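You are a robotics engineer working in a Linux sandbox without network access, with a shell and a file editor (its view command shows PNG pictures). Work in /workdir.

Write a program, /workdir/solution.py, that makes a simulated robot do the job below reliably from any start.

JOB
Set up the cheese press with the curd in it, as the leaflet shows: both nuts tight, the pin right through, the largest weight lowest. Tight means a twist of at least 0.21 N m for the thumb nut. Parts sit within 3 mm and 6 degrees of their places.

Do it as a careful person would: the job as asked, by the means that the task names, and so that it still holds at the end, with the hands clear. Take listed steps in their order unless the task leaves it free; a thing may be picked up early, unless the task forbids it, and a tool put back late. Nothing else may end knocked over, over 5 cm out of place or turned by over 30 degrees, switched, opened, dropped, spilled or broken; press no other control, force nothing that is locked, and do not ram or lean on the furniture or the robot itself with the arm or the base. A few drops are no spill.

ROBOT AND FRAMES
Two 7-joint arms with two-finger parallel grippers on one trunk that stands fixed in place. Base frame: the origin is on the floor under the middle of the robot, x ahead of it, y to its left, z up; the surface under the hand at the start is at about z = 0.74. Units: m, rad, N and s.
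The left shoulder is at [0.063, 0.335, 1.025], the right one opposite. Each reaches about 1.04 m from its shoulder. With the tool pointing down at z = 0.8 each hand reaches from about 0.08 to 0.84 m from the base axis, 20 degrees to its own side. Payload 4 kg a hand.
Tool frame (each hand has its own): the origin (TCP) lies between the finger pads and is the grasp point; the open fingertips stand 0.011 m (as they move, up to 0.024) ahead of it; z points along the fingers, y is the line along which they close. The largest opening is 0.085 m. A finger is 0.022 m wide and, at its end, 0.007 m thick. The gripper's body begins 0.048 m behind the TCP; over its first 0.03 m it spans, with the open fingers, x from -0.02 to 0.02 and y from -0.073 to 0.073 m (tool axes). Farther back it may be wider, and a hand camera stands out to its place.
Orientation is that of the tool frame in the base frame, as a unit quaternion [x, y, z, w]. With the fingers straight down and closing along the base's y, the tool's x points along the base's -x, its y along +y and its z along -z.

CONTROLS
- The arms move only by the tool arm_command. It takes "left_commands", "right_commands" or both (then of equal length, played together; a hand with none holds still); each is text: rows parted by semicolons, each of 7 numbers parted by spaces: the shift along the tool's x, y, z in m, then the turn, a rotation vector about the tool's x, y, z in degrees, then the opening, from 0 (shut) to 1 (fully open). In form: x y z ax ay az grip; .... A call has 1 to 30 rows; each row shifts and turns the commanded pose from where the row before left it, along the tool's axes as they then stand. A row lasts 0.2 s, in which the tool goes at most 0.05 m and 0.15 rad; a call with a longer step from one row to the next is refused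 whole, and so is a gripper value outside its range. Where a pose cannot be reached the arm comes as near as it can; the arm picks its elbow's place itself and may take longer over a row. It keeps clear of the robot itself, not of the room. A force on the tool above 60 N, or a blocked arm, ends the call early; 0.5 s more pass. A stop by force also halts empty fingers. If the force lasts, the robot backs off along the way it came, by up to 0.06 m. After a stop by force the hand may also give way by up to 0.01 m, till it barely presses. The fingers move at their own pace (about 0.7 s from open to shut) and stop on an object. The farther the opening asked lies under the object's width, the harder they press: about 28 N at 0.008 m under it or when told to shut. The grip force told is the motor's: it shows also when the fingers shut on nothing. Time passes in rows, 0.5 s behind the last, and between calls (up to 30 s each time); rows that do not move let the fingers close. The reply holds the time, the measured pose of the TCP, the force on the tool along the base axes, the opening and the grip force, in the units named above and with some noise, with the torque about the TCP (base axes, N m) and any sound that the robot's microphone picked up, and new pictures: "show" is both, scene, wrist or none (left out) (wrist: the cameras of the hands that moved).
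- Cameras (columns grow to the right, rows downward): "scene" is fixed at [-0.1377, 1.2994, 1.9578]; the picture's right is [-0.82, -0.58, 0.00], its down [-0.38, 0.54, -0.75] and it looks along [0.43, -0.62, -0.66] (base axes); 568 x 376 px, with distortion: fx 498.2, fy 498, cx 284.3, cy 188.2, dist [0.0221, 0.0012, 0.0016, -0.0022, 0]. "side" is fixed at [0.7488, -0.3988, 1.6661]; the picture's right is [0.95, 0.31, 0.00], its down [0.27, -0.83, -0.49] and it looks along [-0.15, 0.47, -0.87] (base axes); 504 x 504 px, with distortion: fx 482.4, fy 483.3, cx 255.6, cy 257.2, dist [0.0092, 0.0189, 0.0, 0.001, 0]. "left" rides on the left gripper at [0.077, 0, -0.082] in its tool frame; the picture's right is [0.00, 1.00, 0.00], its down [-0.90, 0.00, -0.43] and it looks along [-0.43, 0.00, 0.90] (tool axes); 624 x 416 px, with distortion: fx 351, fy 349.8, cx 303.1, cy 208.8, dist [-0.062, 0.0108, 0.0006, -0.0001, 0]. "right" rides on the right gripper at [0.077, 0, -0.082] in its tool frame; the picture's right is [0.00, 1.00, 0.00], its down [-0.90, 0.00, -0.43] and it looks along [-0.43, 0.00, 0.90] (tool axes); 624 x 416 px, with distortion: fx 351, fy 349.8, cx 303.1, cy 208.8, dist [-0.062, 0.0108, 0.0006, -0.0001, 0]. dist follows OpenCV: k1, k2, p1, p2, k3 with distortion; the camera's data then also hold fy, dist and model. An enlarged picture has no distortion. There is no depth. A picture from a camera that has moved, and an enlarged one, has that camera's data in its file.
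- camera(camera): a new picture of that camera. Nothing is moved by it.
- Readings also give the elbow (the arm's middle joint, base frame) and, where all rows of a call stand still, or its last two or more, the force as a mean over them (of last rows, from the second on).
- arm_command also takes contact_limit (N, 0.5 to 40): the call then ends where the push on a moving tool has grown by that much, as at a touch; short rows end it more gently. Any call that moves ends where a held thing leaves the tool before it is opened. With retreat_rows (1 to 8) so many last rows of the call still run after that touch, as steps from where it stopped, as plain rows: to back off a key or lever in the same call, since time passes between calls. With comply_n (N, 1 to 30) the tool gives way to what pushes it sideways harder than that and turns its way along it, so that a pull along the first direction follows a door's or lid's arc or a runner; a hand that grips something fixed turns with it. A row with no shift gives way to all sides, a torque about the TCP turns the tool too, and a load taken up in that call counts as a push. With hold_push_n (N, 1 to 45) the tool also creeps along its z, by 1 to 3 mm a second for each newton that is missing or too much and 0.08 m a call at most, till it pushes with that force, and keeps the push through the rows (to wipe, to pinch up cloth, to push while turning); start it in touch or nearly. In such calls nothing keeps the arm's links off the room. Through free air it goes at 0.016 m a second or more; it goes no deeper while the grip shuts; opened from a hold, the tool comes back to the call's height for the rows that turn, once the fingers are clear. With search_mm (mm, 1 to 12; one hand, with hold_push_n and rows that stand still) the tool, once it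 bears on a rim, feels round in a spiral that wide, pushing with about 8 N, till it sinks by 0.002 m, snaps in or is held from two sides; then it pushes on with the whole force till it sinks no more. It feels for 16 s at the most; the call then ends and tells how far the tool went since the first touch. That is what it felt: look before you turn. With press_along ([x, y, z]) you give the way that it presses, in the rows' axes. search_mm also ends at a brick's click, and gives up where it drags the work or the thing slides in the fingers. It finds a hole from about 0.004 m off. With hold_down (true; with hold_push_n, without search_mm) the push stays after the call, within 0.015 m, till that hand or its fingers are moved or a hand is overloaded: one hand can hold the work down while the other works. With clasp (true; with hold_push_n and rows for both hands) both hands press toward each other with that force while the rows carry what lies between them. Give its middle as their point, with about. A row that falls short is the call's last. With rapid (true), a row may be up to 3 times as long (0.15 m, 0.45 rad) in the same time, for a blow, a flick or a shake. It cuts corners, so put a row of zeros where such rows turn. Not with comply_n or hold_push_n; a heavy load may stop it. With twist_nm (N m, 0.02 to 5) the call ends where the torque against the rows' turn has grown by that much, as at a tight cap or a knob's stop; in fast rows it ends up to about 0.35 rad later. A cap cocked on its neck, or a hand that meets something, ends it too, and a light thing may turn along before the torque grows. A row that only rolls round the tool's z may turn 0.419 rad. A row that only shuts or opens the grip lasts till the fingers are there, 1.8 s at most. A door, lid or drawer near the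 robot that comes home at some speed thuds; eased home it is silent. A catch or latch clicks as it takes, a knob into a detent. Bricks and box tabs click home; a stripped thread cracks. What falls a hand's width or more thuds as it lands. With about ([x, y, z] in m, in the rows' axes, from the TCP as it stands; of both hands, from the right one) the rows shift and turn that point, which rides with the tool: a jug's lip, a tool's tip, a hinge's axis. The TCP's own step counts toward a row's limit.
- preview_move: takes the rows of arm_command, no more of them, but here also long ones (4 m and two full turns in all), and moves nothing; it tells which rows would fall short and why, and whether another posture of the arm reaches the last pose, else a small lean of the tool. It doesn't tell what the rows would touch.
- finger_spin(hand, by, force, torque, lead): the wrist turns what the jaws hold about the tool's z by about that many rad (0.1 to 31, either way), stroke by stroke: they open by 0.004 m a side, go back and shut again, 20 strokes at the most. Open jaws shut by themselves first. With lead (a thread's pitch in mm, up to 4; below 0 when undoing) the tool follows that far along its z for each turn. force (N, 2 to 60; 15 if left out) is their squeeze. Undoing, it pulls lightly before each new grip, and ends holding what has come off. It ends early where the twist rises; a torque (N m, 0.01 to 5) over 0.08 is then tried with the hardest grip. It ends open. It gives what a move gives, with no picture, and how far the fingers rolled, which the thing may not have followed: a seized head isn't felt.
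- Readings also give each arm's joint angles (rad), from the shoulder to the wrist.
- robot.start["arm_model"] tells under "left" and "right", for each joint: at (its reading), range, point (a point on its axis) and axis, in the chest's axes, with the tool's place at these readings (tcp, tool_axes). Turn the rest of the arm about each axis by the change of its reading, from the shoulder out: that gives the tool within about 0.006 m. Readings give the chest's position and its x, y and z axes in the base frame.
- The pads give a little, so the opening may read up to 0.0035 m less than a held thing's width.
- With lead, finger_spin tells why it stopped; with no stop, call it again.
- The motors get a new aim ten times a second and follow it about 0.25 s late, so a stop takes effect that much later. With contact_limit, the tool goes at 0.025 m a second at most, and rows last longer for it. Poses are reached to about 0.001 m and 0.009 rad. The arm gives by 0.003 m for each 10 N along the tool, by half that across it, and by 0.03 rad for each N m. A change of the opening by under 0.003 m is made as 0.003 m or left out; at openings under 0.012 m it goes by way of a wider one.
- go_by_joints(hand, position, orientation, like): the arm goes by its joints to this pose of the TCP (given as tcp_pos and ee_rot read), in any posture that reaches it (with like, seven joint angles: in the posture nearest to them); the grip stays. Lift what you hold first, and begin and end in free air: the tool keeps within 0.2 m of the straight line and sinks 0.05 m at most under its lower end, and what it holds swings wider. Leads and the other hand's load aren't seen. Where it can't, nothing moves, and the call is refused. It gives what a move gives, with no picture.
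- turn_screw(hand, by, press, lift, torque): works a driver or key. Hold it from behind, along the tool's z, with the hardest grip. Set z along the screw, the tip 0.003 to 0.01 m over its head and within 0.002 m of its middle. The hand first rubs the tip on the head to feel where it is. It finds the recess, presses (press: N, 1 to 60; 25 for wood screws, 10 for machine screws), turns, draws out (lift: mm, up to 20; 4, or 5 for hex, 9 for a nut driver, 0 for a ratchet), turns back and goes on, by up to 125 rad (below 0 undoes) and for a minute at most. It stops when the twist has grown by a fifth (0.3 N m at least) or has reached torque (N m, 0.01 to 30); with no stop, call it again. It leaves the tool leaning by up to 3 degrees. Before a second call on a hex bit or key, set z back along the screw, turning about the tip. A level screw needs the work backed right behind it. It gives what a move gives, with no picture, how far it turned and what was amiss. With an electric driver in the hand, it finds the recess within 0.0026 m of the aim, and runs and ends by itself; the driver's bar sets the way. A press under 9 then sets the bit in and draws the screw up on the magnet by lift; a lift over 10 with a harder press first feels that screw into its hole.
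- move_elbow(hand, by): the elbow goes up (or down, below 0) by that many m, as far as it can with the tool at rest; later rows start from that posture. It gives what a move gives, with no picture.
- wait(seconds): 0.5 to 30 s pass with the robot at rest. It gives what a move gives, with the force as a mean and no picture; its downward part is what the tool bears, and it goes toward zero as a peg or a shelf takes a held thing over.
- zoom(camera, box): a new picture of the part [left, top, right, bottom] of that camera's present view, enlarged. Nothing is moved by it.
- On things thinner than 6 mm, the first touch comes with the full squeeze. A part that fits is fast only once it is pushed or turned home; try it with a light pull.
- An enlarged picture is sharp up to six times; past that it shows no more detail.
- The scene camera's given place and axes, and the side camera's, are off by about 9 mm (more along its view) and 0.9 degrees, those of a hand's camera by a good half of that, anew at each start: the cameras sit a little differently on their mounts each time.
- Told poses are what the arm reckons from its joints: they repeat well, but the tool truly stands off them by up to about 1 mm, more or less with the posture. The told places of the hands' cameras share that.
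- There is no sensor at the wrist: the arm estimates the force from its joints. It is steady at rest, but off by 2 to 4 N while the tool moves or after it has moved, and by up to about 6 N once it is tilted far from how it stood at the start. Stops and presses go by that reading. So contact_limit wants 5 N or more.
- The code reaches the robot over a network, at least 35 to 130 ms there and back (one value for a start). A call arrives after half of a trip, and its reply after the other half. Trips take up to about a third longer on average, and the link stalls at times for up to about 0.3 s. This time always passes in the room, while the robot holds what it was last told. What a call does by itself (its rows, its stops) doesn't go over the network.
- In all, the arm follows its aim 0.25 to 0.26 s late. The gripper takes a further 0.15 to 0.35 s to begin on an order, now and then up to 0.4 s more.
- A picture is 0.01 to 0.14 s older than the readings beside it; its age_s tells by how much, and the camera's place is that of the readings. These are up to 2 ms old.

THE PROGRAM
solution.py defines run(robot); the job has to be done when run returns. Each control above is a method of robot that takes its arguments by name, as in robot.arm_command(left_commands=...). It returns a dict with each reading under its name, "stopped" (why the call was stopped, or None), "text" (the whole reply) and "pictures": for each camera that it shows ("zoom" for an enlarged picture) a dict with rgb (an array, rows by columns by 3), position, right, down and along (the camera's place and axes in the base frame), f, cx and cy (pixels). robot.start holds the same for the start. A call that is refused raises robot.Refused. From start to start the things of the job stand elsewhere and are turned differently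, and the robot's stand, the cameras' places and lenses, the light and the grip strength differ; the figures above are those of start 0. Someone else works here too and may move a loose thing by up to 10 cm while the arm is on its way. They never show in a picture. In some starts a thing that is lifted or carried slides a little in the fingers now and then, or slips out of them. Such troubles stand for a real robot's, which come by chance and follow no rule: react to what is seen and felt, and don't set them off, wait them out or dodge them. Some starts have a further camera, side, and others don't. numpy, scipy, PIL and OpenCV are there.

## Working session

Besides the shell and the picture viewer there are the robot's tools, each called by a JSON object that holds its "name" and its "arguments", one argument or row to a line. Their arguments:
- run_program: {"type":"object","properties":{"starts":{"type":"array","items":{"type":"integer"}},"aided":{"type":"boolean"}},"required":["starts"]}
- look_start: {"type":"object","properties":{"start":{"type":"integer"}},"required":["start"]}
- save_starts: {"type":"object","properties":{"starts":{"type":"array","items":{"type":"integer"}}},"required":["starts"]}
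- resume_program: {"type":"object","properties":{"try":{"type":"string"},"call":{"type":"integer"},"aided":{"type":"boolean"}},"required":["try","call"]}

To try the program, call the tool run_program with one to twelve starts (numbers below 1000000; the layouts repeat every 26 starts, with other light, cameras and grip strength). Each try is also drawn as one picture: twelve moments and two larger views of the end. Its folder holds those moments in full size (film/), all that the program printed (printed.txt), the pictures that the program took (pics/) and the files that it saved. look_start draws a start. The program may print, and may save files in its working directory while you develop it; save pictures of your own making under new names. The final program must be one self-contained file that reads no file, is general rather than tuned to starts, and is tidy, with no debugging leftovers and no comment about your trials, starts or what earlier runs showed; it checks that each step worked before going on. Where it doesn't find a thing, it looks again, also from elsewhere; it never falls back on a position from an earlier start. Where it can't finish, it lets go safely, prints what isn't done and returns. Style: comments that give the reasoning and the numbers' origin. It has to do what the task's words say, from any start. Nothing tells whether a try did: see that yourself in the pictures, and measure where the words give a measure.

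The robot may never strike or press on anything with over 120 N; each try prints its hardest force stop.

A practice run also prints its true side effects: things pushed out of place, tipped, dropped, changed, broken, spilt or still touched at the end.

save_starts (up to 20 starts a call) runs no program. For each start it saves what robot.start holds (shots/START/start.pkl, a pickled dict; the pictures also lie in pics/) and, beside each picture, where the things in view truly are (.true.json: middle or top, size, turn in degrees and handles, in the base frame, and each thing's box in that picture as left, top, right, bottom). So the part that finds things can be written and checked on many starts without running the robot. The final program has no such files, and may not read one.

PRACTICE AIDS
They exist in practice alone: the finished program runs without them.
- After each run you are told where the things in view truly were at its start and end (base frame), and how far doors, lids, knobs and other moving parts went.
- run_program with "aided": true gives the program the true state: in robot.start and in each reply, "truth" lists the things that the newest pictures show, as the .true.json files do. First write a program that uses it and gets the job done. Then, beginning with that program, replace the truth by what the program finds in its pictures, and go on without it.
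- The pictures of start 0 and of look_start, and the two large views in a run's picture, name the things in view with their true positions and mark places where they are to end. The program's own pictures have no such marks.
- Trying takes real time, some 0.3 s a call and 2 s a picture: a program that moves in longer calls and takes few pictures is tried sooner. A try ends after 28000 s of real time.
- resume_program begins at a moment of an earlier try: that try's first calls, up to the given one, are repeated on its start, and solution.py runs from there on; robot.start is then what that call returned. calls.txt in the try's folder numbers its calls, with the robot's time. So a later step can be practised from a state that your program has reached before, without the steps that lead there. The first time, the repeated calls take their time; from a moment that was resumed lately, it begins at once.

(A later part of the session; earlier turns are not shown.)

```bash
cd /workdir; grep -v survey runs/045_start20/trace.txt | cut -c1-170
```

```text
#614 held pin: 0.84 295 [-0.2 0.4 -0.5] [0.0 0.2 0.0] z 231.7 tilt 90.2
#614 measure rail: 0.73 317 [0.2 -0.1 0.0] [0.0 0.0 0.2] z 115.0 tilt 0.0
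#614 measure arm: 0.87 182 [7.3 -3.2 0.0] [0.0 0.0 2.9] z 156.0 tilt 0.0
#614 text arm: gap 3.8
the arm has moved in its fork; looking again
#616 held pin: 0.82 292 [-0.0 0.0 0.0] [-0.0 -0.2 0.0] z 33.4 tilt 90.2
#627 measure base: 0.77 1590 [-0.1 0.6 0.0] [0.0 0.0 -0.2] z 0.0 tilt 0.0
#630 measure rail: 0.91 195 [0.3 0.3 0.0] [0.0 0.0 0.3] z 115.0 tilt 0.0
#630 measure arm: 0.99 115 [7.5 -2.9 0.0] [0.0 0.0 3.0] z 156.0 tilt 0.0
#630 text arm: gap 3.6
#637 measure rail: 0.90 191 [-0.3 0.1 0.0] [0.0 0.0 -0.2] z 115.0 tilt 0.0
#637 measure arm: 0.95 87 [1.7 -0.4 0.0] [0.0 0.0 0.7] z 156.0 tilt 0.0
#637 text arm: gap 0.5
#650 measure pin: 0.67 1008 [-0.2 0.7 -0.2] [1.3 1.4 2.9] z 8.2 tilt 89.0
#650 measure pin: 0.67 1008 [-0.2 0.7 -0.2] [1.3 1.4 2.9] z 8.2 tilt 89.0
#650 measure pin: 0.67 1008 [-0.2 0.7 -0.2] [1.3 1.4 2.9] z 8.2 tilt 89.0
#656 measure pin: 0.65 1009 [-0.3 0.2 0.2] [0.2 0.2 -0.2] z 8.5 tilt 89.3
#656 measure pin: 0.65 1009 [-0.3 0.2 0.2] [0.2 0.2 -0.2] z 8.5 tilt 89.3
#656 measure pin: 0.65 1009 [-0.3 0.2 0.2] [0.2 0.2 -0.2] z 8.5 tilt 89.3
#656 plan pin: left direct cost 2.0 lean 15 take [694.3 55.7 -7.4] put [574.0 50.8 -17.7]
#660 measure pin: 0.83 357 [0.7 -0.7 -1.0] [-0.5 -0.8 -0.2] z 7.3 tilt 88.3
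#662 measure pin: 0.82 713 [-0.1 0.0 0.1] [0.7 1.0 0.1] z 7.6 tilt 89.5
#664 at pin: t 1574 off [0.2 -0.2 -0.5] [-0.1 -0.0 -0.1] F [1.4 -0.9 -0.6] w 28.1 sq 0 
#665 shut pin: t 1575 off [0.1 -0.1 -0.6] [-0.1 -0.0 -0.1] F [1.8 -1.0 -0.5] w 14.9 sq 27 
#668 held pin: 0.85 285 [-0.1 -0.1 0.1] [0.0 1.7 -0.0] z 232.3 tilt 88.4
#668 measure rail: 0.76 315 [-0.2 -0.6 0.0] [0.0 0.0 0.1] z 115.0 tilt 0.0
#668 measure arm: 0.87 191 [0.4 -0.7 0.0] [0.0 0.0 0.0] z 156.0 tilt 0.0
#668 text arm: gap 0.7
#670 held pin: 0.86 283 [-0.0 0.0 0.0] [-0.0 0.1 0.0] z 168.2 tilt 89.9
#675 over pin: t 1591 off [0.5 -0.3 0.1] [0.2 -0.1 0.2] F [1.6 0.1 -2.0] w 14.9 sq 27 
#677 measure rail: 0.88 238 [0.1 -0.4 0.0] [0.0 0.0 -0.0] z 115.0 tilt 0.0
#677 text pin: back 45.5 gave [ 0.1 -0.4  0. ] [ 1.1 -0.4 -1.1]
#679 measure rail: 0.83 260 [-0.1 0.1 0.0] [0.0 0.0 -0.1] z 115.0 tilt 0.0
#679 text pin: back 38.9 gave [ 0.1 -0.3  0. ] [ 0.5 -1.5  1.2]
#681 measure rail: 0.75 231 [-0.0 0.4 0.0] [0.0 0.0 0.0] z 115.0 tilt 0.0
#681 text pin: back 31.6 gave [0.  0.1 0. ] [ 0.4 -0.8 -0.3]
#683 measure rail: 0.85 196 [-0.0 -0.2 0.0] [0.0 0.0 0.1] z 115.0 tilt 0.0
#683 text pin: back 24.3 gave [-0.1 -0.1  0. ] [0.5 1.4 1. ]
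#685 measure rail: 0.92 197 [-0.3 -0.1 0.0] [0.0 0.0 -0.0] z 115.0 tilt 0.0
#685 text pin: back 17.3 gave [-0.3 -0.1  0. ] [-1.4 -2.7 -1.4]
#686 in pin: t 1602 off [-0.8 0.0 0.3] [-0.0 0.3 -0.0] F [-0.5 -3.3 1.7] w 14.9 sq 27  0.8
#687 held pin: 0.87 119 [0.1 0.1 -0.3] [0.0 0.7 0.0] z 168.4 tilt 89.7
#687 true pin: t 1602 off [-0.0 -0.0 0.3] [0.0 -0.3 -0.0] F [-0.5 -3.3 1.7] w 14.9 sq 27 
#690 measure rail: 0.82 243 [0.7 0.1 0.0] [0.0 0.0 0.1] z 115.0 tilt 0.0
#690 measure pin: 0.66 196 [0.2 -0.3 -0.2] [0.3 -4.3 -0.6] z 167.1 tilt 85.6
#690 text pin: off seat [ 0.2 -0.3 -0.9]
#690 plan large weight: right direct cost 1.1 lean 15 take [526.4 27.2 17.8] put [663.5 64.5 21.0]
#694 measure large weight: 0.93 401 [-1.0 0.4 0.0] [0.0 0.0 0.0] z 0.0 tilt 0.0
#696 measure large weight: 0.81 423 [-0.5 -0.1 0.0] [0.0 0.0 0.0] z 0.0 tilt 0.0
#697 at large weight: t 1618 off [0.1 0.1 0.1] [0.1 -0.1 -0.3] F [1.7 -0.7 2.5] w 70.4 sq 0 
#698 shut large weight: t 1620 off [0.1 0.1 0.3] [0.1 -0.1 -0.3] F [1.9 -1.1 3.1] w 52.8 sq 25 
#701 held large weight: 0.70 382 [0.3 0.1 -1.1] [-0.0 -0.4 0.0] z 263.0 tilt 0.1
#701 measure arm: 0.92 377 [0.8 0.7 0.0] [0.0 0.0 0.0] z 156.0 tilt 0.0
#703 held large weight: 0.79 382 [0.0 -0.0 -0.0] [0.0 0.0 -0.0] z 226.0 tilt 0.1
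#704 over large weight: t 1630 off [-0.2 0.3 0.0] [-0.1 0.1 -0.2] F [1.0 -1.9 1.0] w 52.8 sq 26 
#705 in large weight: t 1634 off [0.4 0.3 0.1] [-0.1 0.1 0.3] F [1.7 -1.7 0.1] w 52.8 sq 26  0.1
#706 held large weight: 0.79 348 [0.1 0.0 -0.1] [0.0 0.1 -0.0] z 167.3 tilt 0.1
#706 true large weight: t 1634 off [0.4 0.3 -0.7] [-0.1 0.0 0.3] F [1.7 -1.7 0.1] w 52.8 sq 26 
#709 measure arm: 0.74 144 [-0.0 -1.3 0.0] [0.0 0.0 1.0] z 156.0 tilt 0.0
#709 measure large weight: 0.64 420 [1.5 -0.1 0.0] [0.0 0.0 0.0] z 168.0 tilt 0.0
#709 text large weight: off seat [-1.1 -0.7  0. ]
#709 plan middle weight: right direct cost 1.1 lean 15 take [500.8 22.9 4.0] put [664.0 64.8 4.2]
#712 measure middle weight: 0.74 344 [-0.6 -0.6 0.0] [0.0 0.0 0.0] z 0.0 tilt 0.0
#714 measure middle weight: 0.70 374 [-0.3 0.1 0.0] [0.0 0.0 0.0] z 0.0 tilt 0.0
#715 at middle weight: t 1645 off [-0.4 0.6 0.3] [-0.2 0.1 -0.1] F [2.0 -2.2 2.4] w 61.2 sq 0 
#716 shut middle weight: t 1647 off [-0.3 0.5 0.4] [0.2 0.3 -0.0] F [1.5 -1.7 1.8] w 44.8 sq 27 
#719 held middle weight: 0.76 348 [0.4 -0.0 -1.5] [0.0 -0.5 -0.0] z 263.6 tilt 0.1
#719 measure arm: 0.76 129 [0.0 -0.5 0.0] [0.0 0.0 0.6] z 156.0 tilt 0.0
#721 held middle weight: 0.78 349 [0.0 -0.0 -0.1] [-0.0 0.1 0.0] z 225.7 tilt 0.4
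#722 over middle weight: t 1656 off [-0.2 -0.2 -0.3] [0.1 0.2 -0.2] F [1.3 -1.5 0.9] w 44.8 sq 27 
#723 in middle weight: t 1659 off [-0.1 -0.1 0.9] [0.1 0.1 0.3] F [1.4 -1.7 2.0] w 44.8 sq 27  0.9
#724 held middle weight: 0.75 326 [0.2 -0.0 -0.3] [0.0 0.3 -0.0] z 180.2 tilt 0.3
#724 true middle weight: t 1659 off [-0.0 -0.1 0.2] [0.2 -0.2 0.3] F [1.4 -1.7 2.0] w 44.8 sq 27 
#727 measure arm: 0.85 130 [0.3 -0.3 0.0] [0.0 0.0 0.4] z 156.0 tilt 0.0
#727 measure middle weight: 0.74 370 [0.9 -0.2 0.0] [0.0 0.0 -0.0] z 180.0 tilt 0.0
#727 text middle weight: off seat [-0.1 -0.4  0. ]
#727 plan small weight: right direct cost 1.1 lean 15 take [435.7 14.7 -7.3] put [671.0 67.7 -13.5]
#730 measure small weight: 1.00 294 [-0.4 -0.2 0.0] [0.0 0.0 0.0] z 0.0 tilt 0.0
#732 measure small weight: 0.93 331 [-0.6 -0.0 0.0] [0.0 0.0 0.0] z 0.0 tilt 0.0
#733 at small weight: t 1671 off [0.1 0.4 -0.6] [0.2 0.2 -0.1] F [1.5 -2.1 2.6] w 53.2 sq 0 
#734 shut small weight: t 1672 off [-0.0 0.4 -0.6] [0.5 -0.2 -0.1] F [0.6 -1.4 1.7] w 36.4 sq 27 
#737 held small weight: 0.76 297 [0.0 0.0 -0.5] [-0.0 -0.9 0.0] z 261.8 tilt 1.0
#737 measure arm: 0.87 112 [0.8 -0.1 0.0] [0.0 0.0 -0.3] z 156.0 tilt 0.0
#739 held small weight: 0.72 297 [-0.1 -0.0 0.0] [0.0 -0.3 -0.0] z 225.8 tilt 0.3
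#741 over small weight: t 1683 off [-0.2 -0.2 0.1] [-0.4 0.0 0.1] F [2.6 -1.4 1.1] w 36.4 sq 26 
#742 in small weight: t 1686 off [0.3 0.0 -0.2] [0.3 0.2 0.3] F [1.9 -2.0 1.9] w 36.4 sq 27  -0.2
#743 held small weight: 0.72 224 [-0.1 -0.0 0.0] [-0.0 -0.4 0.0] z 190.7 tilt 0.6
#743 true small weight: t 1686 off [0.4 0.1 -1.3] [0.0 0.6 0.3] F [1.9 -2.0 1.9] w 36.4 sq 27 
#746 measure arm: 0.88 82 [-0.2 0.1 0.0] [0.0 0.0 0.6] z 156.0 tilt 0.0
#746 measure small weight: 0.59 331 [0.8 0.4 0.0] [0.0 0.0 0.0] z 192.0 tilt 0.0
#746 text small weight: off seat [-0.2 -0.4  0. ]
DONE
```

```bash
cd /workdir; ls; ls dev; wc -l src/*.py; cat dev/x_exp.py | head -60; cat dev/final.sh; cat dev/b
```

```text
__pycache__
dev
pics
runs
shots
solution.py
src
start0
b
ba.py
ba009.pkl
build.sh
final.sh
geo.py
jf.py
jf2.py
jf3.py
jf4.py
jfL.pkl
kin.py
ld.py
lg.py
lib0.py
log.py
lp.py
m0.png
m12.png
m18.png
m24.png
m6.png
models0.py
mont.py
mz.py
pp.py
resume.pkl
roll.pkl
rs.py
s18.png
s7.png
sl.py
src.py
sub.py
t1.py
t2.py
t_arm.py
t_arm2.py
t_cu.py
t_curd.py
t_dbg.py
t_drag.py
t_gap.py
t_p25.py
t_pin.py
t_plan.py
t_plan2.py
t_plan3.py
t_plan4.py
t_reach.py
t_seek.py
t_stud.py
t_sv.py
t_sv2.py
t_tumble.py
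t_van.py
t_votes.py
t_w.py
tg.py
tr.py
trace.py
v.png
x_exp.py
x_job.py
x_one.py
x_pin2.py
x_pins.py
x_sabotage.py
x_survey.py
   17 src/00_head.py
  224 src/10_geometry.py
  192 src/20_parts.py
  290 src/30_vision.py
  260 src/40_hand.py
  115 src/50_plan.py
  301 src/60_bench.py
  102 src/65_nuts.py
  394 src/70_job.py
   12 src/80_run.py
 1907 total
MODE='check'
def experiment(bench, name):
    global advance, arm_gap, feed
    hand = bench.hands[0]; hand.opening = 3 * MM; part = PARTS['pin']
    bench.put('rail', shifted(bench.poses['rail'], np.array([-0.1, -0.9, 0]) * MM))
    seat = bench.seat('pin'); held = inverse(hand.pose) @ seat @ frame(-46 * MM * Z)
    hand.load = (SHAPES['pin'], held); hand.hold = part.holds[0]
    hand.origin = level([0.6605, -0.1986, 0], -36 * DEG + math.pi / 2) @ frame(turn=seat[:3, :3] @ np.eye(3))
    hand.origin = frame([0.6605, -0.1986, 0.7478], spin(Z * -39 * DEG) @ seat[:3, :3])
    grip = Grip(hand, hand.hold, held, hand.origin, seat, 0)
    bench.poses['pin'] = seat
    real, real_gap, real_feed = advance, arm_gap, feed
    def adv(bench, n):
        global advance, arm_gap, feed
        advance = real; del bench.poses['pin']
        hand.move(shifted(hand.pose, -10 * MM * seat[:3, 2]))
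        if MODE != 'check': arm_gap = lambda *a: 0
        if MODE == 'drop':
            def feed(bench, hand, tool):
                hand.move(tool(22 * MM), step=0.5 * MM); hand.grip(hand.hold.opening); raise Trouble('test drop')
        try:
            if not any(put_in(bench, n, grip, nudge) for nudge in ((0, 0), (0, 0))): raise Trouble('no')
        finally: arm_gap, feed = real_gap, real_feed
        inspect(bench, n, hand); bench.poses[n] = bench.seat(n); bench.press.append(n)
    advance = adv
    if MODE != 'check':
        for w in ('large', 'middle', 'small'): PARTS.pop(w + ' weight')
#!/bin/bash
cd /workdir
python - <<'P'
import glob
text='\n\n\n'.join(open(f).read().strip('\n') for f in sorted(glob.glob('src/*.py')))+'\n'
text=''.join(l for l in text.splitlines(True) if 'trace(' not in l)
open('solution.py','w').write(text)
P
python -m py_compile solution.py && wc -l solution.py; python -m pyflakes solution.py 2>/dev/null
#!/bin/bash
/workdir/dev/build.sh dev/log.py dev/trace.py dev/x_job.py dev/x_exp.py
```

```bash
cd /workdir; cat src/00_head.py src/10_geometry.py src/20_parts.py
```

```text
"""Set up the cheese press as its leaflet shows."""

import collections
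import contextlib
import copy
import functools
import itertools
import math

import cv2
import numpy as np
from scipy import ndimage
from scipy.spatial import Delaunay, cKDTree
from scipy.spatial.transform import Rotation

PIXEL_CENTRE = 0.5

# ---------------------------------------------------------------- frames

MM = 0.001
DEG = math.pi / 180
X, Y, Z = np.eye(3)


def unit(v):
    v = np.asarray(v, float)
    return v / np.linalg.norm(v, axis=-1, keepdims=True)


def frame(origin=(0, 0, 0), turn=None):
    """4 x 4 pose from an origin and a rotation matrix."""
    pose = np.eye(4)
    pose[:3, 3] = origin
    if turn is not None:
        pose[:3, :3] = turn
    return pose


def spin(vector):
    """Rotation matrix of a rotation vector."""
    return cv2.Rodrigues(np.asarray(vector, float))[0]


def turn_of(matrix):
    """Rotation vector of a rotation matrix."""
    return Rotation.from_matrix(matrix[:3, :3]).as_rotvec()


def level(origin, yaw=0.0):
    """Pose of an upright thing."""
    return frame(origin, spin(Z * yaw))


def yaw_of(pose):
    return math.atan2(pose[1, 0], pose[0, 0])


def tilt_of(pose):
    return math.acos(min(1.0, max(-1.0, pose[2, 2])))


def upright(pose):
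    """Whether a thing's z is within about 5 degrees of the vertical, either way up."""
    return abs(pose[2, 2]) > 0.995


def wrap(angle, period=2 * math.pi):
    return (angle + period / 2) % period - period / 2


def inverse(pose):
    return frame(-pose[:3, :3].T @ pose[:3, 3], pose[:3, :3].T)


def apply(pose, points):
    return np.asarray(points) @ pose[:3, :3].T + pose[:3, 3]


def shifted(pose, by):
    return frame(pose[:3, 3] + by, pose[:3, :3])


def turned(pose, vector, pivot):
    turn = spin(vector)
    return frame(pivot + turn @ (pose[:3, 3] - pivot), turn @ pose[:3, :3])


def gap(a, b):
    """Distance between the origins of two poses."""
    return float(np.linalg.norm(a[:3, 3] - b[:3, 3]))


# ---------------------------------------------------------------- shapes

class Shape:
    """A part as boxes and rods, for hiding and clearance, and as the edges that show in a picture.

    It is built in millimetres and answers in metres.
    """

    def __init__(self, step=1.5, squash=1.0):
        self.step, self.scale = step, np.array([1, squash, 1])  # a soft part looks narrower between the pads
        self.boxes, self.rods, self.sides = [], [], []
        self.points, self.tangents = np.zeros((0, 3)), np.zeros((0, 3))

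    def _add(self, points, tangents):
        self.points = np.vstack([self.points, points * MM])
        self.tangents = np.vstack([self.tangents, np.broadcast_to(tangents, points.shape)])
        return self

    def _shares(self, length, least):
        count = max(least, round(length / self.step + 0.013))
        return (np.arange(count)[:, None] + 0.5) / count

    def line(self, *corners):
        corners = np.array(corners, float)
        for a, b in zip(corners, corners[1:]):
            self._add(a + self._shares(np.linalg.norm(b - a), 2) * (b - a), unit(b - a))
        return self

    def ring(self, centre, radius, axis=2):
        u, v = np.eye(3)[(axis + 1) % 3], np.eye(3)[(axis + 2) % 3]
        angle = 2 * math.pi * self._shares(2 * math.pi * radius, 24)
        cos, sin = np.cos(angle), np.sin(angle)
        return self._add(np.array(centre, float) + radius * (cos * u + sin * v), cos * v - sin * u)

    def box(self, xs, ys, zs, edges=True):
        spans = np.sort(np.array([xs, ys, zs], float))
        self.boxes.append((spans.mean(1) * MM, np.diff(spans)[:, 0] / 2 * MM))
        if edges:
            for axis in range(3):
                for u, v in itertools.product(spans[(axis + 1) % 3], spans[(axis + 2) % 3]):
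                    self.line(*(np.roll([end, u, v], axis) for end in spans[axis]))
        return self

    def rod(self, span, radius, at=(0, 0), axis=2, bore=0.0, bevel=(0, 0), edges=True):
        """A cylinder or tube along an axis. A bevel of None leaves that end's rim out of the edges."""
        def on_axis(along):
            return np.roll([along, at[0], at[1]], axis).astype(float)

        self.rods.append((on_axis(np.mean(span)) * MM, axis, (span[1] - span[0]) / 2 * MM, radius * MM, bore * MM))
        if edges:
            low, high = span[0] + (bevel[0] or 0), span[1] - (bevel[1] or 0)
            for end, shoulder, cut in zip(span, (low, high), bevel):
                if cut is not None:
                    self.ring(on_axis(shoulder), radius, axis)
                if cut:
                    self.ring(on_axis(end), radius - cut, axis)
            spine = on_axis(low) + self._shares(high - low, 2) * (on_axis(high) - on_axis(low))
            self.sides.append((spine * MM, np.eye(3)[axis], radius * MM))
        return self

    def wires(self):
        """Points along the edges of all solids, for telling how near they come to another shape."""
        wire = Shape(4)
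        for centre, half in self.boxes:
            spans = np.c_[centre - half, centre + half] / MM
            wire.box(*spans)._add(np.array(list(itertools.product(*spans))), X)
        for centre, axis, half, radius, _ in self.rods:
            for along in np.linspace(-half, half, 2 + int(half / (5 * MM))):
                wire.ring((centre + along * np.eye(3)[axis]) / MM, radius / MM, axis)
        return wire.points

    def middle(self):
        return (self.wires.max(0) + self.wires.min(0)) / 2

    def half(self):
        return self.wires.max(0) - self.middle

    def edges(self, eye):
        """Points and tangents of all edges, with the rods' outlines as seen from eye (own frame)."""
        points, tangents = [self.points], [self.tangents]
        for spine, axis, radius in self.sides:
            out = eye / self.scale - spine[0]
            out -= axis * (out @ axis)
            far = max(np.linalg.norm(out), radius * 1.001)
            cos = radius / far
            for sign in (-1, 1):
                offset = radius * (cos * out + sign * math.sqrt(1 - cos * cos) * np.cross(axis, out)) / far
                points.append(spine + offset)
                tangents.append(np.broadcast_to(axis, spine.shape))
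        return np.vstack(points) * self.scale, np.vstack(tangents) * self.scale

    def hides(self, eye, points, shrink):
        """Which of the points lie behind the solids, shrunk so that their own surface stays visible."""
        eye, rays = eye / self.scale, (points - eye) / self.scale
        rays = np.where(np.abs(rays) < 1e-9, 1e-9, rays)
        hidden = np.zeros(len(points), bool)
        for centre, half in self.boxes:
            half = np.maximum(half - shrink, 1e-5)
            a, b = (centre - half - eye) / rays, (centre + half - eye) / rays
            hidden |= np.maximum(np.minimum(a, b).max(1), 0) < np.minimum(np.maximum(a, b).min(1), 1)
        for centre, axis, half, radius, bore in self.rods:
            start, across = eye - centre, [k for k in range(3) if k != axis]
            half = max(half - shrink, 1e-5)
            a, b = (-half - start[axis]) / rays[:, axis], (half - start[axis]) / rays[:, axis]
            speed = (rays[:, across] ** 2).sum(1)
            middle = -(rays[:, across] @ start[across]) / speed
            miss = start[across] @ start[across] - middle ** 2 * speed
            chord = np.sqrt(np.maximum((radius - shrink) ** 2 - miss, 0) / speed)
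            enter = np.maximum(np.maximum(np.minimum(a, b), middle - chord), 0)
            leave = np.minimum(np.minimum(np.maximum(a, b), middle + chord), 1)
            hit = enter < leave
            if bore:
                chord = np.sqrt(np.maximum((bore + shrink) ** 2 - miss, 0) / speed)
                hit &= (enter < middle - chord) | (leave > middle + chord)
            hidden |= hit
        return hidden

    def distance(self, points):
        """Signed distance of points (own frame) from the solids."""
        def outside(excess):
            return np.linalg.norm(np.maximum(excess, 0), axis=1) + np.minimum(excess.max(1), 0)

        best = np.full(len(points), np.inf)
        for centre, half in self.boxes:
            best = np.minimum(best, outside(np.abs(points - centre) - half))
        for centre, axis, half, radius, bore in self.rods:
            local = points - centre
            out = np.linalg.norm(np.delete(local, axis, 1), axis=1)
            radial = np.maximum(out - radius, bore - out) if bore else out - radius
            best = np.minimum(best, outside(np.c_[radial, np.abs(local[:, axis]) - half]))
        return best


def clearance(shape, pose, others, enough):
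    """How near a shape comes to other things, pairs of shape and pose; no more than enough is told."""
    least = enough
    for other, place in others:
        relative = inverse(place) @ pose
        apart = np.abs(apply(relative, shape.middle) - other.middle) - np.abs(relative[:3, :3]) @ shape.half - other.half
        if apart.max() < enough:
            for a, b, into in ((shape, other, relative), (other, shape, inverse(relative))):
                points = apply(into, a.wires)
                points = points[(np.abs(points - b.middle) < b.half + enough).all(1)]
                if len(points):
                    least = min(least, b.distance(points).min())
    return least
# ---------------------------------------------------------------- parts

# All sizes are in millimetres, measured on close pictures of the parts. Each part's frame has z up
# from its underside as it stands in the finished press.

TABLE = 0.74


def base_shape():
    """Origin under the recess; the long end, over which the weights hang, is +x."""
    shape = Shape(2).box((-140, 180), (-60, 60), (0, 20)).ring((0, 0, 20), 49.5).ring((0, 0, 18.5), 48)
    for x in (-64, 64):
        shape.rod((20, 115), 9, at=(x, 0)).rod((115, 145), 4, at=(x, 0), bevel=(None, 0.5))
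    return shape


def rail_shape():
    """Origin under the plunger's hole; the fork is at -x."""
    end, back, front, slot, floor = -137, -129.2, -105.3, 6.75, 40.2
    shape = Shape().box((end, 82), (-16, 16), (0, 14), edges=False)
    shape.box((end, front), (-16, 16), (0, floor), edges=False).box((end, back), (-16, 16), (0, 65), edges=False)
    for side in (-1, 1):
        y, inner = side * 16, side * slot
        shape.box((end, front), (inner, y), (0, 65), edges=False)
        shape.line((end, y, 0), (82, y, 0), (82, y, 14), (front, y, 14), (front, y, 65), (end, y, 65), (end, y, 0))
        shape.line((front, y, 65), (front, inner, 65), (back, inner, 65), (back, 0, 65))
        shape.line((front, inner, 65), (front, inner, floor), (front, 0, floor))
        shape.ring((side * 64, 0, 14), 5.77).ring((-117.3, y, 53), 4.76, axis=1)
    for x, z in ((end, 0), (end, 65), (82, 0), (82, 14), (front, 14)):
        shape.line((x, -16, z), (x, 16, z))
    return shape.ring((0, 0, 14), 7.8)


def arm_shape():
    """Origin under the eye; it tapers toward the pan with its peg at +x."""
    shape = Shape().box((-11.5, 12.4), (-6, 6), (0, 24), edges=False).box((12.4, 267.5), (-6, 6), (0, 12), edges=False)
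    for share in (0.125, 0.375, 0.625, 0.875):
        shape.box((12.4, 12.4 + 223 * share), (-6, 6), (0, 24 - 12 * share), edges=False)
    for y in (-6, 6):
        shape.line((250, y, 0), (-11.5, y, 0), (-11.5, y, 24), (12.4, y, 24), (236, y, 12), (250, y, 12))
        shape.ring((0, y, 12), 4.77, axis=1)
    for x, z in ((-11.5, 0), (-11.5, 24), (12.4, 24)):
        shape.line((x, -6, z), (x, 6, z))
    return shape.rod((0, 12), 18, at=(267.5, 0)).rod((12, 58), 4, at=(267.5, 0), bevel=(None, 1.5))


def polygon(sides, radius, phase=0.0):
    angles = (np.arange(sides + 1) + phase) * 2 * math.pi / sides
    return list(zip(radius * np.cos(angles), radius * np.sin(angles)))


def pin_shape():
    """Origin where the shaft leaves the eight-sided head; the shaft points along z."""
    shape = Shape(0.8).rod((0, 38), 3, bevel=(None, None)).rod((-18, 0), 7.5, edges=False).ring((0, 0, 42), 1.5)
    corners = polygon(8, 7.5 / math.cos(math.pi / 8), 0.5)
    for z in (-18, 0):
        shape.line(*[(x, y, z) for x, y in corners])
    for x, y in corners[:-1]:
        shape.line((x, y, -18), (x, y, 0))
    return shape


def nut_shape():
    """A many-sided head on a collar. Its corners stand little over its flats, so it is drawn round."""
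    shape = Shape(0.8).rod((4.8, 14), 13.7, bore=4.4, bevel=(0, 0.8)).rod((0, 4.8), 8, bore=4.4, bevel=(0, None))
    return shape.ring((0, 0, 14), 4.9).ring((0, 0, 0), 4.9)


def curd_shape(width=56):
    return Shape(1, width / 56).rod((0, 42), 28, bevel=(3, 3))


def weight_shape(radius):
    return Shape(1).rod((0, 12), radius, bore=4.75, bevel=(1.2, 1.2)).ring((0, 0, 12), 6.25).ring((0, 0, 10.5), 4.75)


def card_shape():
    """The leaflet, an A3 sheet on a board; origin at its lower edge, x up the sheet."""
    shape = Shape(4).box((0, 297), (-210, 210), (-10, 0), edges=False)
    return shape.line((297, -210, 0), (0, -210, 0), (0, 210, 0), (297, 210, 0))


def holder_shape():
    """A wooden stand with a socket and a cradle for the pin. It is not needed, but is in the way."""
    shape = Shape().box((-50, -10), (-12, 28), (0, 26)).ring((-30, 8, 26), 7).box((-10, 50), (-12, 28), (0, 8))
    shape.box((10, 40), (6, 28), (8, 17)).box((19, 31), (-28, -12), (0, 12.5))
    return shape.box((17, 21), (6, 28), (17, 22)).box((29, 33), (6, 28), (17, 22))


SHAPES = {
    "leaflet": card_shape(),
    "holder": holder_shape(),
    "saucer": Shape(2).rod((0, 5), 45, edges=False).rod((5, 14), 55, bore=40, bevel=(None, 0)),
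    "base": base_shape(),
    "dish": (Shape(1).rod((0, 18), 47, bore=44.4).ring((0, 0, 18), 44.4)
             .rod((4, 9), 29.3, bevel=(0, 2.2)).rod((0, 4), 44.4, edges=False)),
    "mould": Shape(1).rod((0, 58), 33.5, bore=30).ring((0, 0, 58), 31).ring((0, 0, 57), 30),
    "curd": curd_shape(),
    "follower": Shape(1).rod((0, 12), 29).rod((12, 28), 13, bevel=(0, 1)),
    "rail": rail_shape(),
    "first nut": nut_shape(),
    "second nut": nut_shape(),
    "plunger": Shape(1).rod((0, 48), 6, bevel=(0, None)).rod((48, 62), 12, bevel=(0, 1)),
    "arm": arm_shape(),
    "pin": pin_shape(),
    "large weight": weight_shape(27),
    "middle weight": weight_shape(22.5),
    "small weight": weight_shape(18.5),
}
ROUND = set(SHAPES) - {"leaflet", "holder", "base", "rail", "arm"}  # their turn about their own z does not matter


class Hold:
    """A way to pinch a part. Lengths are given in millimetres and kept in metres, directions in the part's frame.

    width  its size between the pads, which close along line
    spots  where it may be pinched, the best first
    dip    how far beyond a spot the fingertips may reach in the direction down
    lean   how far the tool may lean from down about the closing line, in degrees
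    play   the room between it and each open pad
    aside  how far a leaning pad may be moved sideways for its lower corner to cover the spot
    sides  where the hand's camera may be: 1 is the part's -x side and -1 the other
    """

    def __init__(self, width, spots, dip, lean=45, play=8, aside=6, sides=(1,), line=Y, down=-Z):
        self.width, self.spots, self.dip, self.aside = width * MM, np.array(spots) * MM, dip * MM, aside * MM
        self.leans = [angle * DEG for angle in np.arange(-180, 180, 7.5) if abs(angle) <= lean]
        self.opening = min(width + 2 * play, 85) * MM
        self.sides, self.line, self.down = sides, line, down


class Part:
    """Where a part belongs and how it gets there. Lengths are given in millimetres and kept in metres.

    on, seat  the thing that locates it, and its origin's place in that thing's frame
    depth     how far it slides along way, a direction of its own, from the first possible touch to its seat
    marks     the points of that thing which have to be seen for aiming
    holds     the first is for putting it in, the others only for moving it or turning it over
    early     how far short of its seat the fingers let go
    """

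    def __init__(self, on, seat, depth, marks, *holds, early=0, turn=None, way=-Z):
        self.on, self.seat, self.depth = on, frame(np.array(seat) * MM, turn), depth * MM
        self.marks, self.holds, self.early, self.way = np.array(marks) * MM, holds, early * MM, way


def circle(radius, z, x=0):
    return [(x + u, v, z) for u, v in polygon(8, radius)[:-1]]


def nut(x):
    return Part("base", (x, 0, 129), 16, circle(4, 145, x), Hold(27.4, [(0, 0, 9.4)], 7, play=6, aside=0),
                Hold(27.4, [(0, 0, 9.4)], 7, lean=180, play=6, aside=10), early=6)


def weight(radius, below):
    return Part("arm", (267.5, 0, 12 + below), 46 - below, circle(4, 58, 267.5), Hold(2 * radius, [(0, 0, 6)], 3.7))


# In the leaflet's order.
PARTS = {
    # The dish is wider than the jaws open, so it is taken by its wall.
    "dish": Part("base", (0, 0, 15), 5, circle(49.5, 20), Hold(4, [(0, 45, 14)], 6, lean=20, play=5, sides=(1, -1))),
    "mould": Part("dish", (0, 0, 4), 5, circle(29.3, 9), Hold(67, [(0, 0, 43), (0, 0, 51)], 8, play=5),
                  Hold(67, [(0, 0, 35)], 15, lean=100, play=5),
                  Hold(58, [(-27, 0, 29)], 14, lean=20, play=5, sides=(1, -1), line=Z, down=X)),
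    "curd": Part("mould", (0, 0, 5), 53, circle(31, 58), Hold(56, [(0, 0, 34)], 6, lean=25),
                 Hold(56, [(0, 0, 24)], 18, lean=100), early=27),
    "follower": Part("mould", (0, 0, 47), 11, circle(31, 58), Hold(26, [(0, 0, 20)], 6),
                     Hold(58, [(0, 0, 6)], 9, lean=180, play=6)),
    # The fork puts the rail's centre of mass near x = -56, and it would block a camera on its side.
    "rail": Part("base", (0, 0, 115), 30, circle(4, 145, -64) + circle(4, 145, 64),
                 Hold(32, [(-48, 0, 7), (-32, 0, 7), (-64, 0, 7)], 4.7, sides=(-1,)),
                 Hold(31.7, [(-121, 0, 49)], 20, lean=100, play=6, sides=(1, -1), line=X)),
    "first nut": nut(-64),
    "second nut": nut(64),
    "plunger": Part("rail", (0, 0, -21), 35, circle(7.8, 14), Hold(24, [(0, 0, 55)], 11, lean=55),
                    Hold(12, [(0, 0, 20), (0, 0, 32)], 18, lean=180, play=6)),
    "arm": Part("rail", (-117.3, 0, 41), 24, [(x, y, 65) for x in (-129, -106) for y in (-7, 7)],
                Hold(12, [(66, 0, 10), (80, 0, 10), (110, 0, 10), (150, 0, 10)], 7.5, lean=55),
                Hold(8, [(267.5, 0, 40)], 20, lean=120, play=6, sides=(1, -1), line=X)),
    # The pin goes in from the side with the label, with the pads behind the face of its head. Where its
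    # head cannot be got at, it is first moved by its shaft or by its two ends.
    "pin": Part("rail", (-117.3, -16, 53), 42, [(x, y, 65) for x in (-137, -106) for y in (-16, 16)],
                Hold(15, [(0, 0, -13.5), (0, 0, -18), (0, 0, -21.5)], 5.3, play=6, aside=0, sides=(1, -1), down=X),
                Hold(6, [(0, 0, 15), (0, 0, 22), (0, 0, 29)], 5.3, play=4, aside=0, sides=(1, -1), down=X),
                Hold(60, [(0, 0, 12)], 5.3, play=5, aside=5, sides=(1, -1), line=Z, down=X),
                turn=np.c_[-Z, -X, Y], way=Z),
    "large weight": weight(27, 0),
    "middle weight": weight(22.5, 12),
    "small weight": weight(18.5, 24),
}
```

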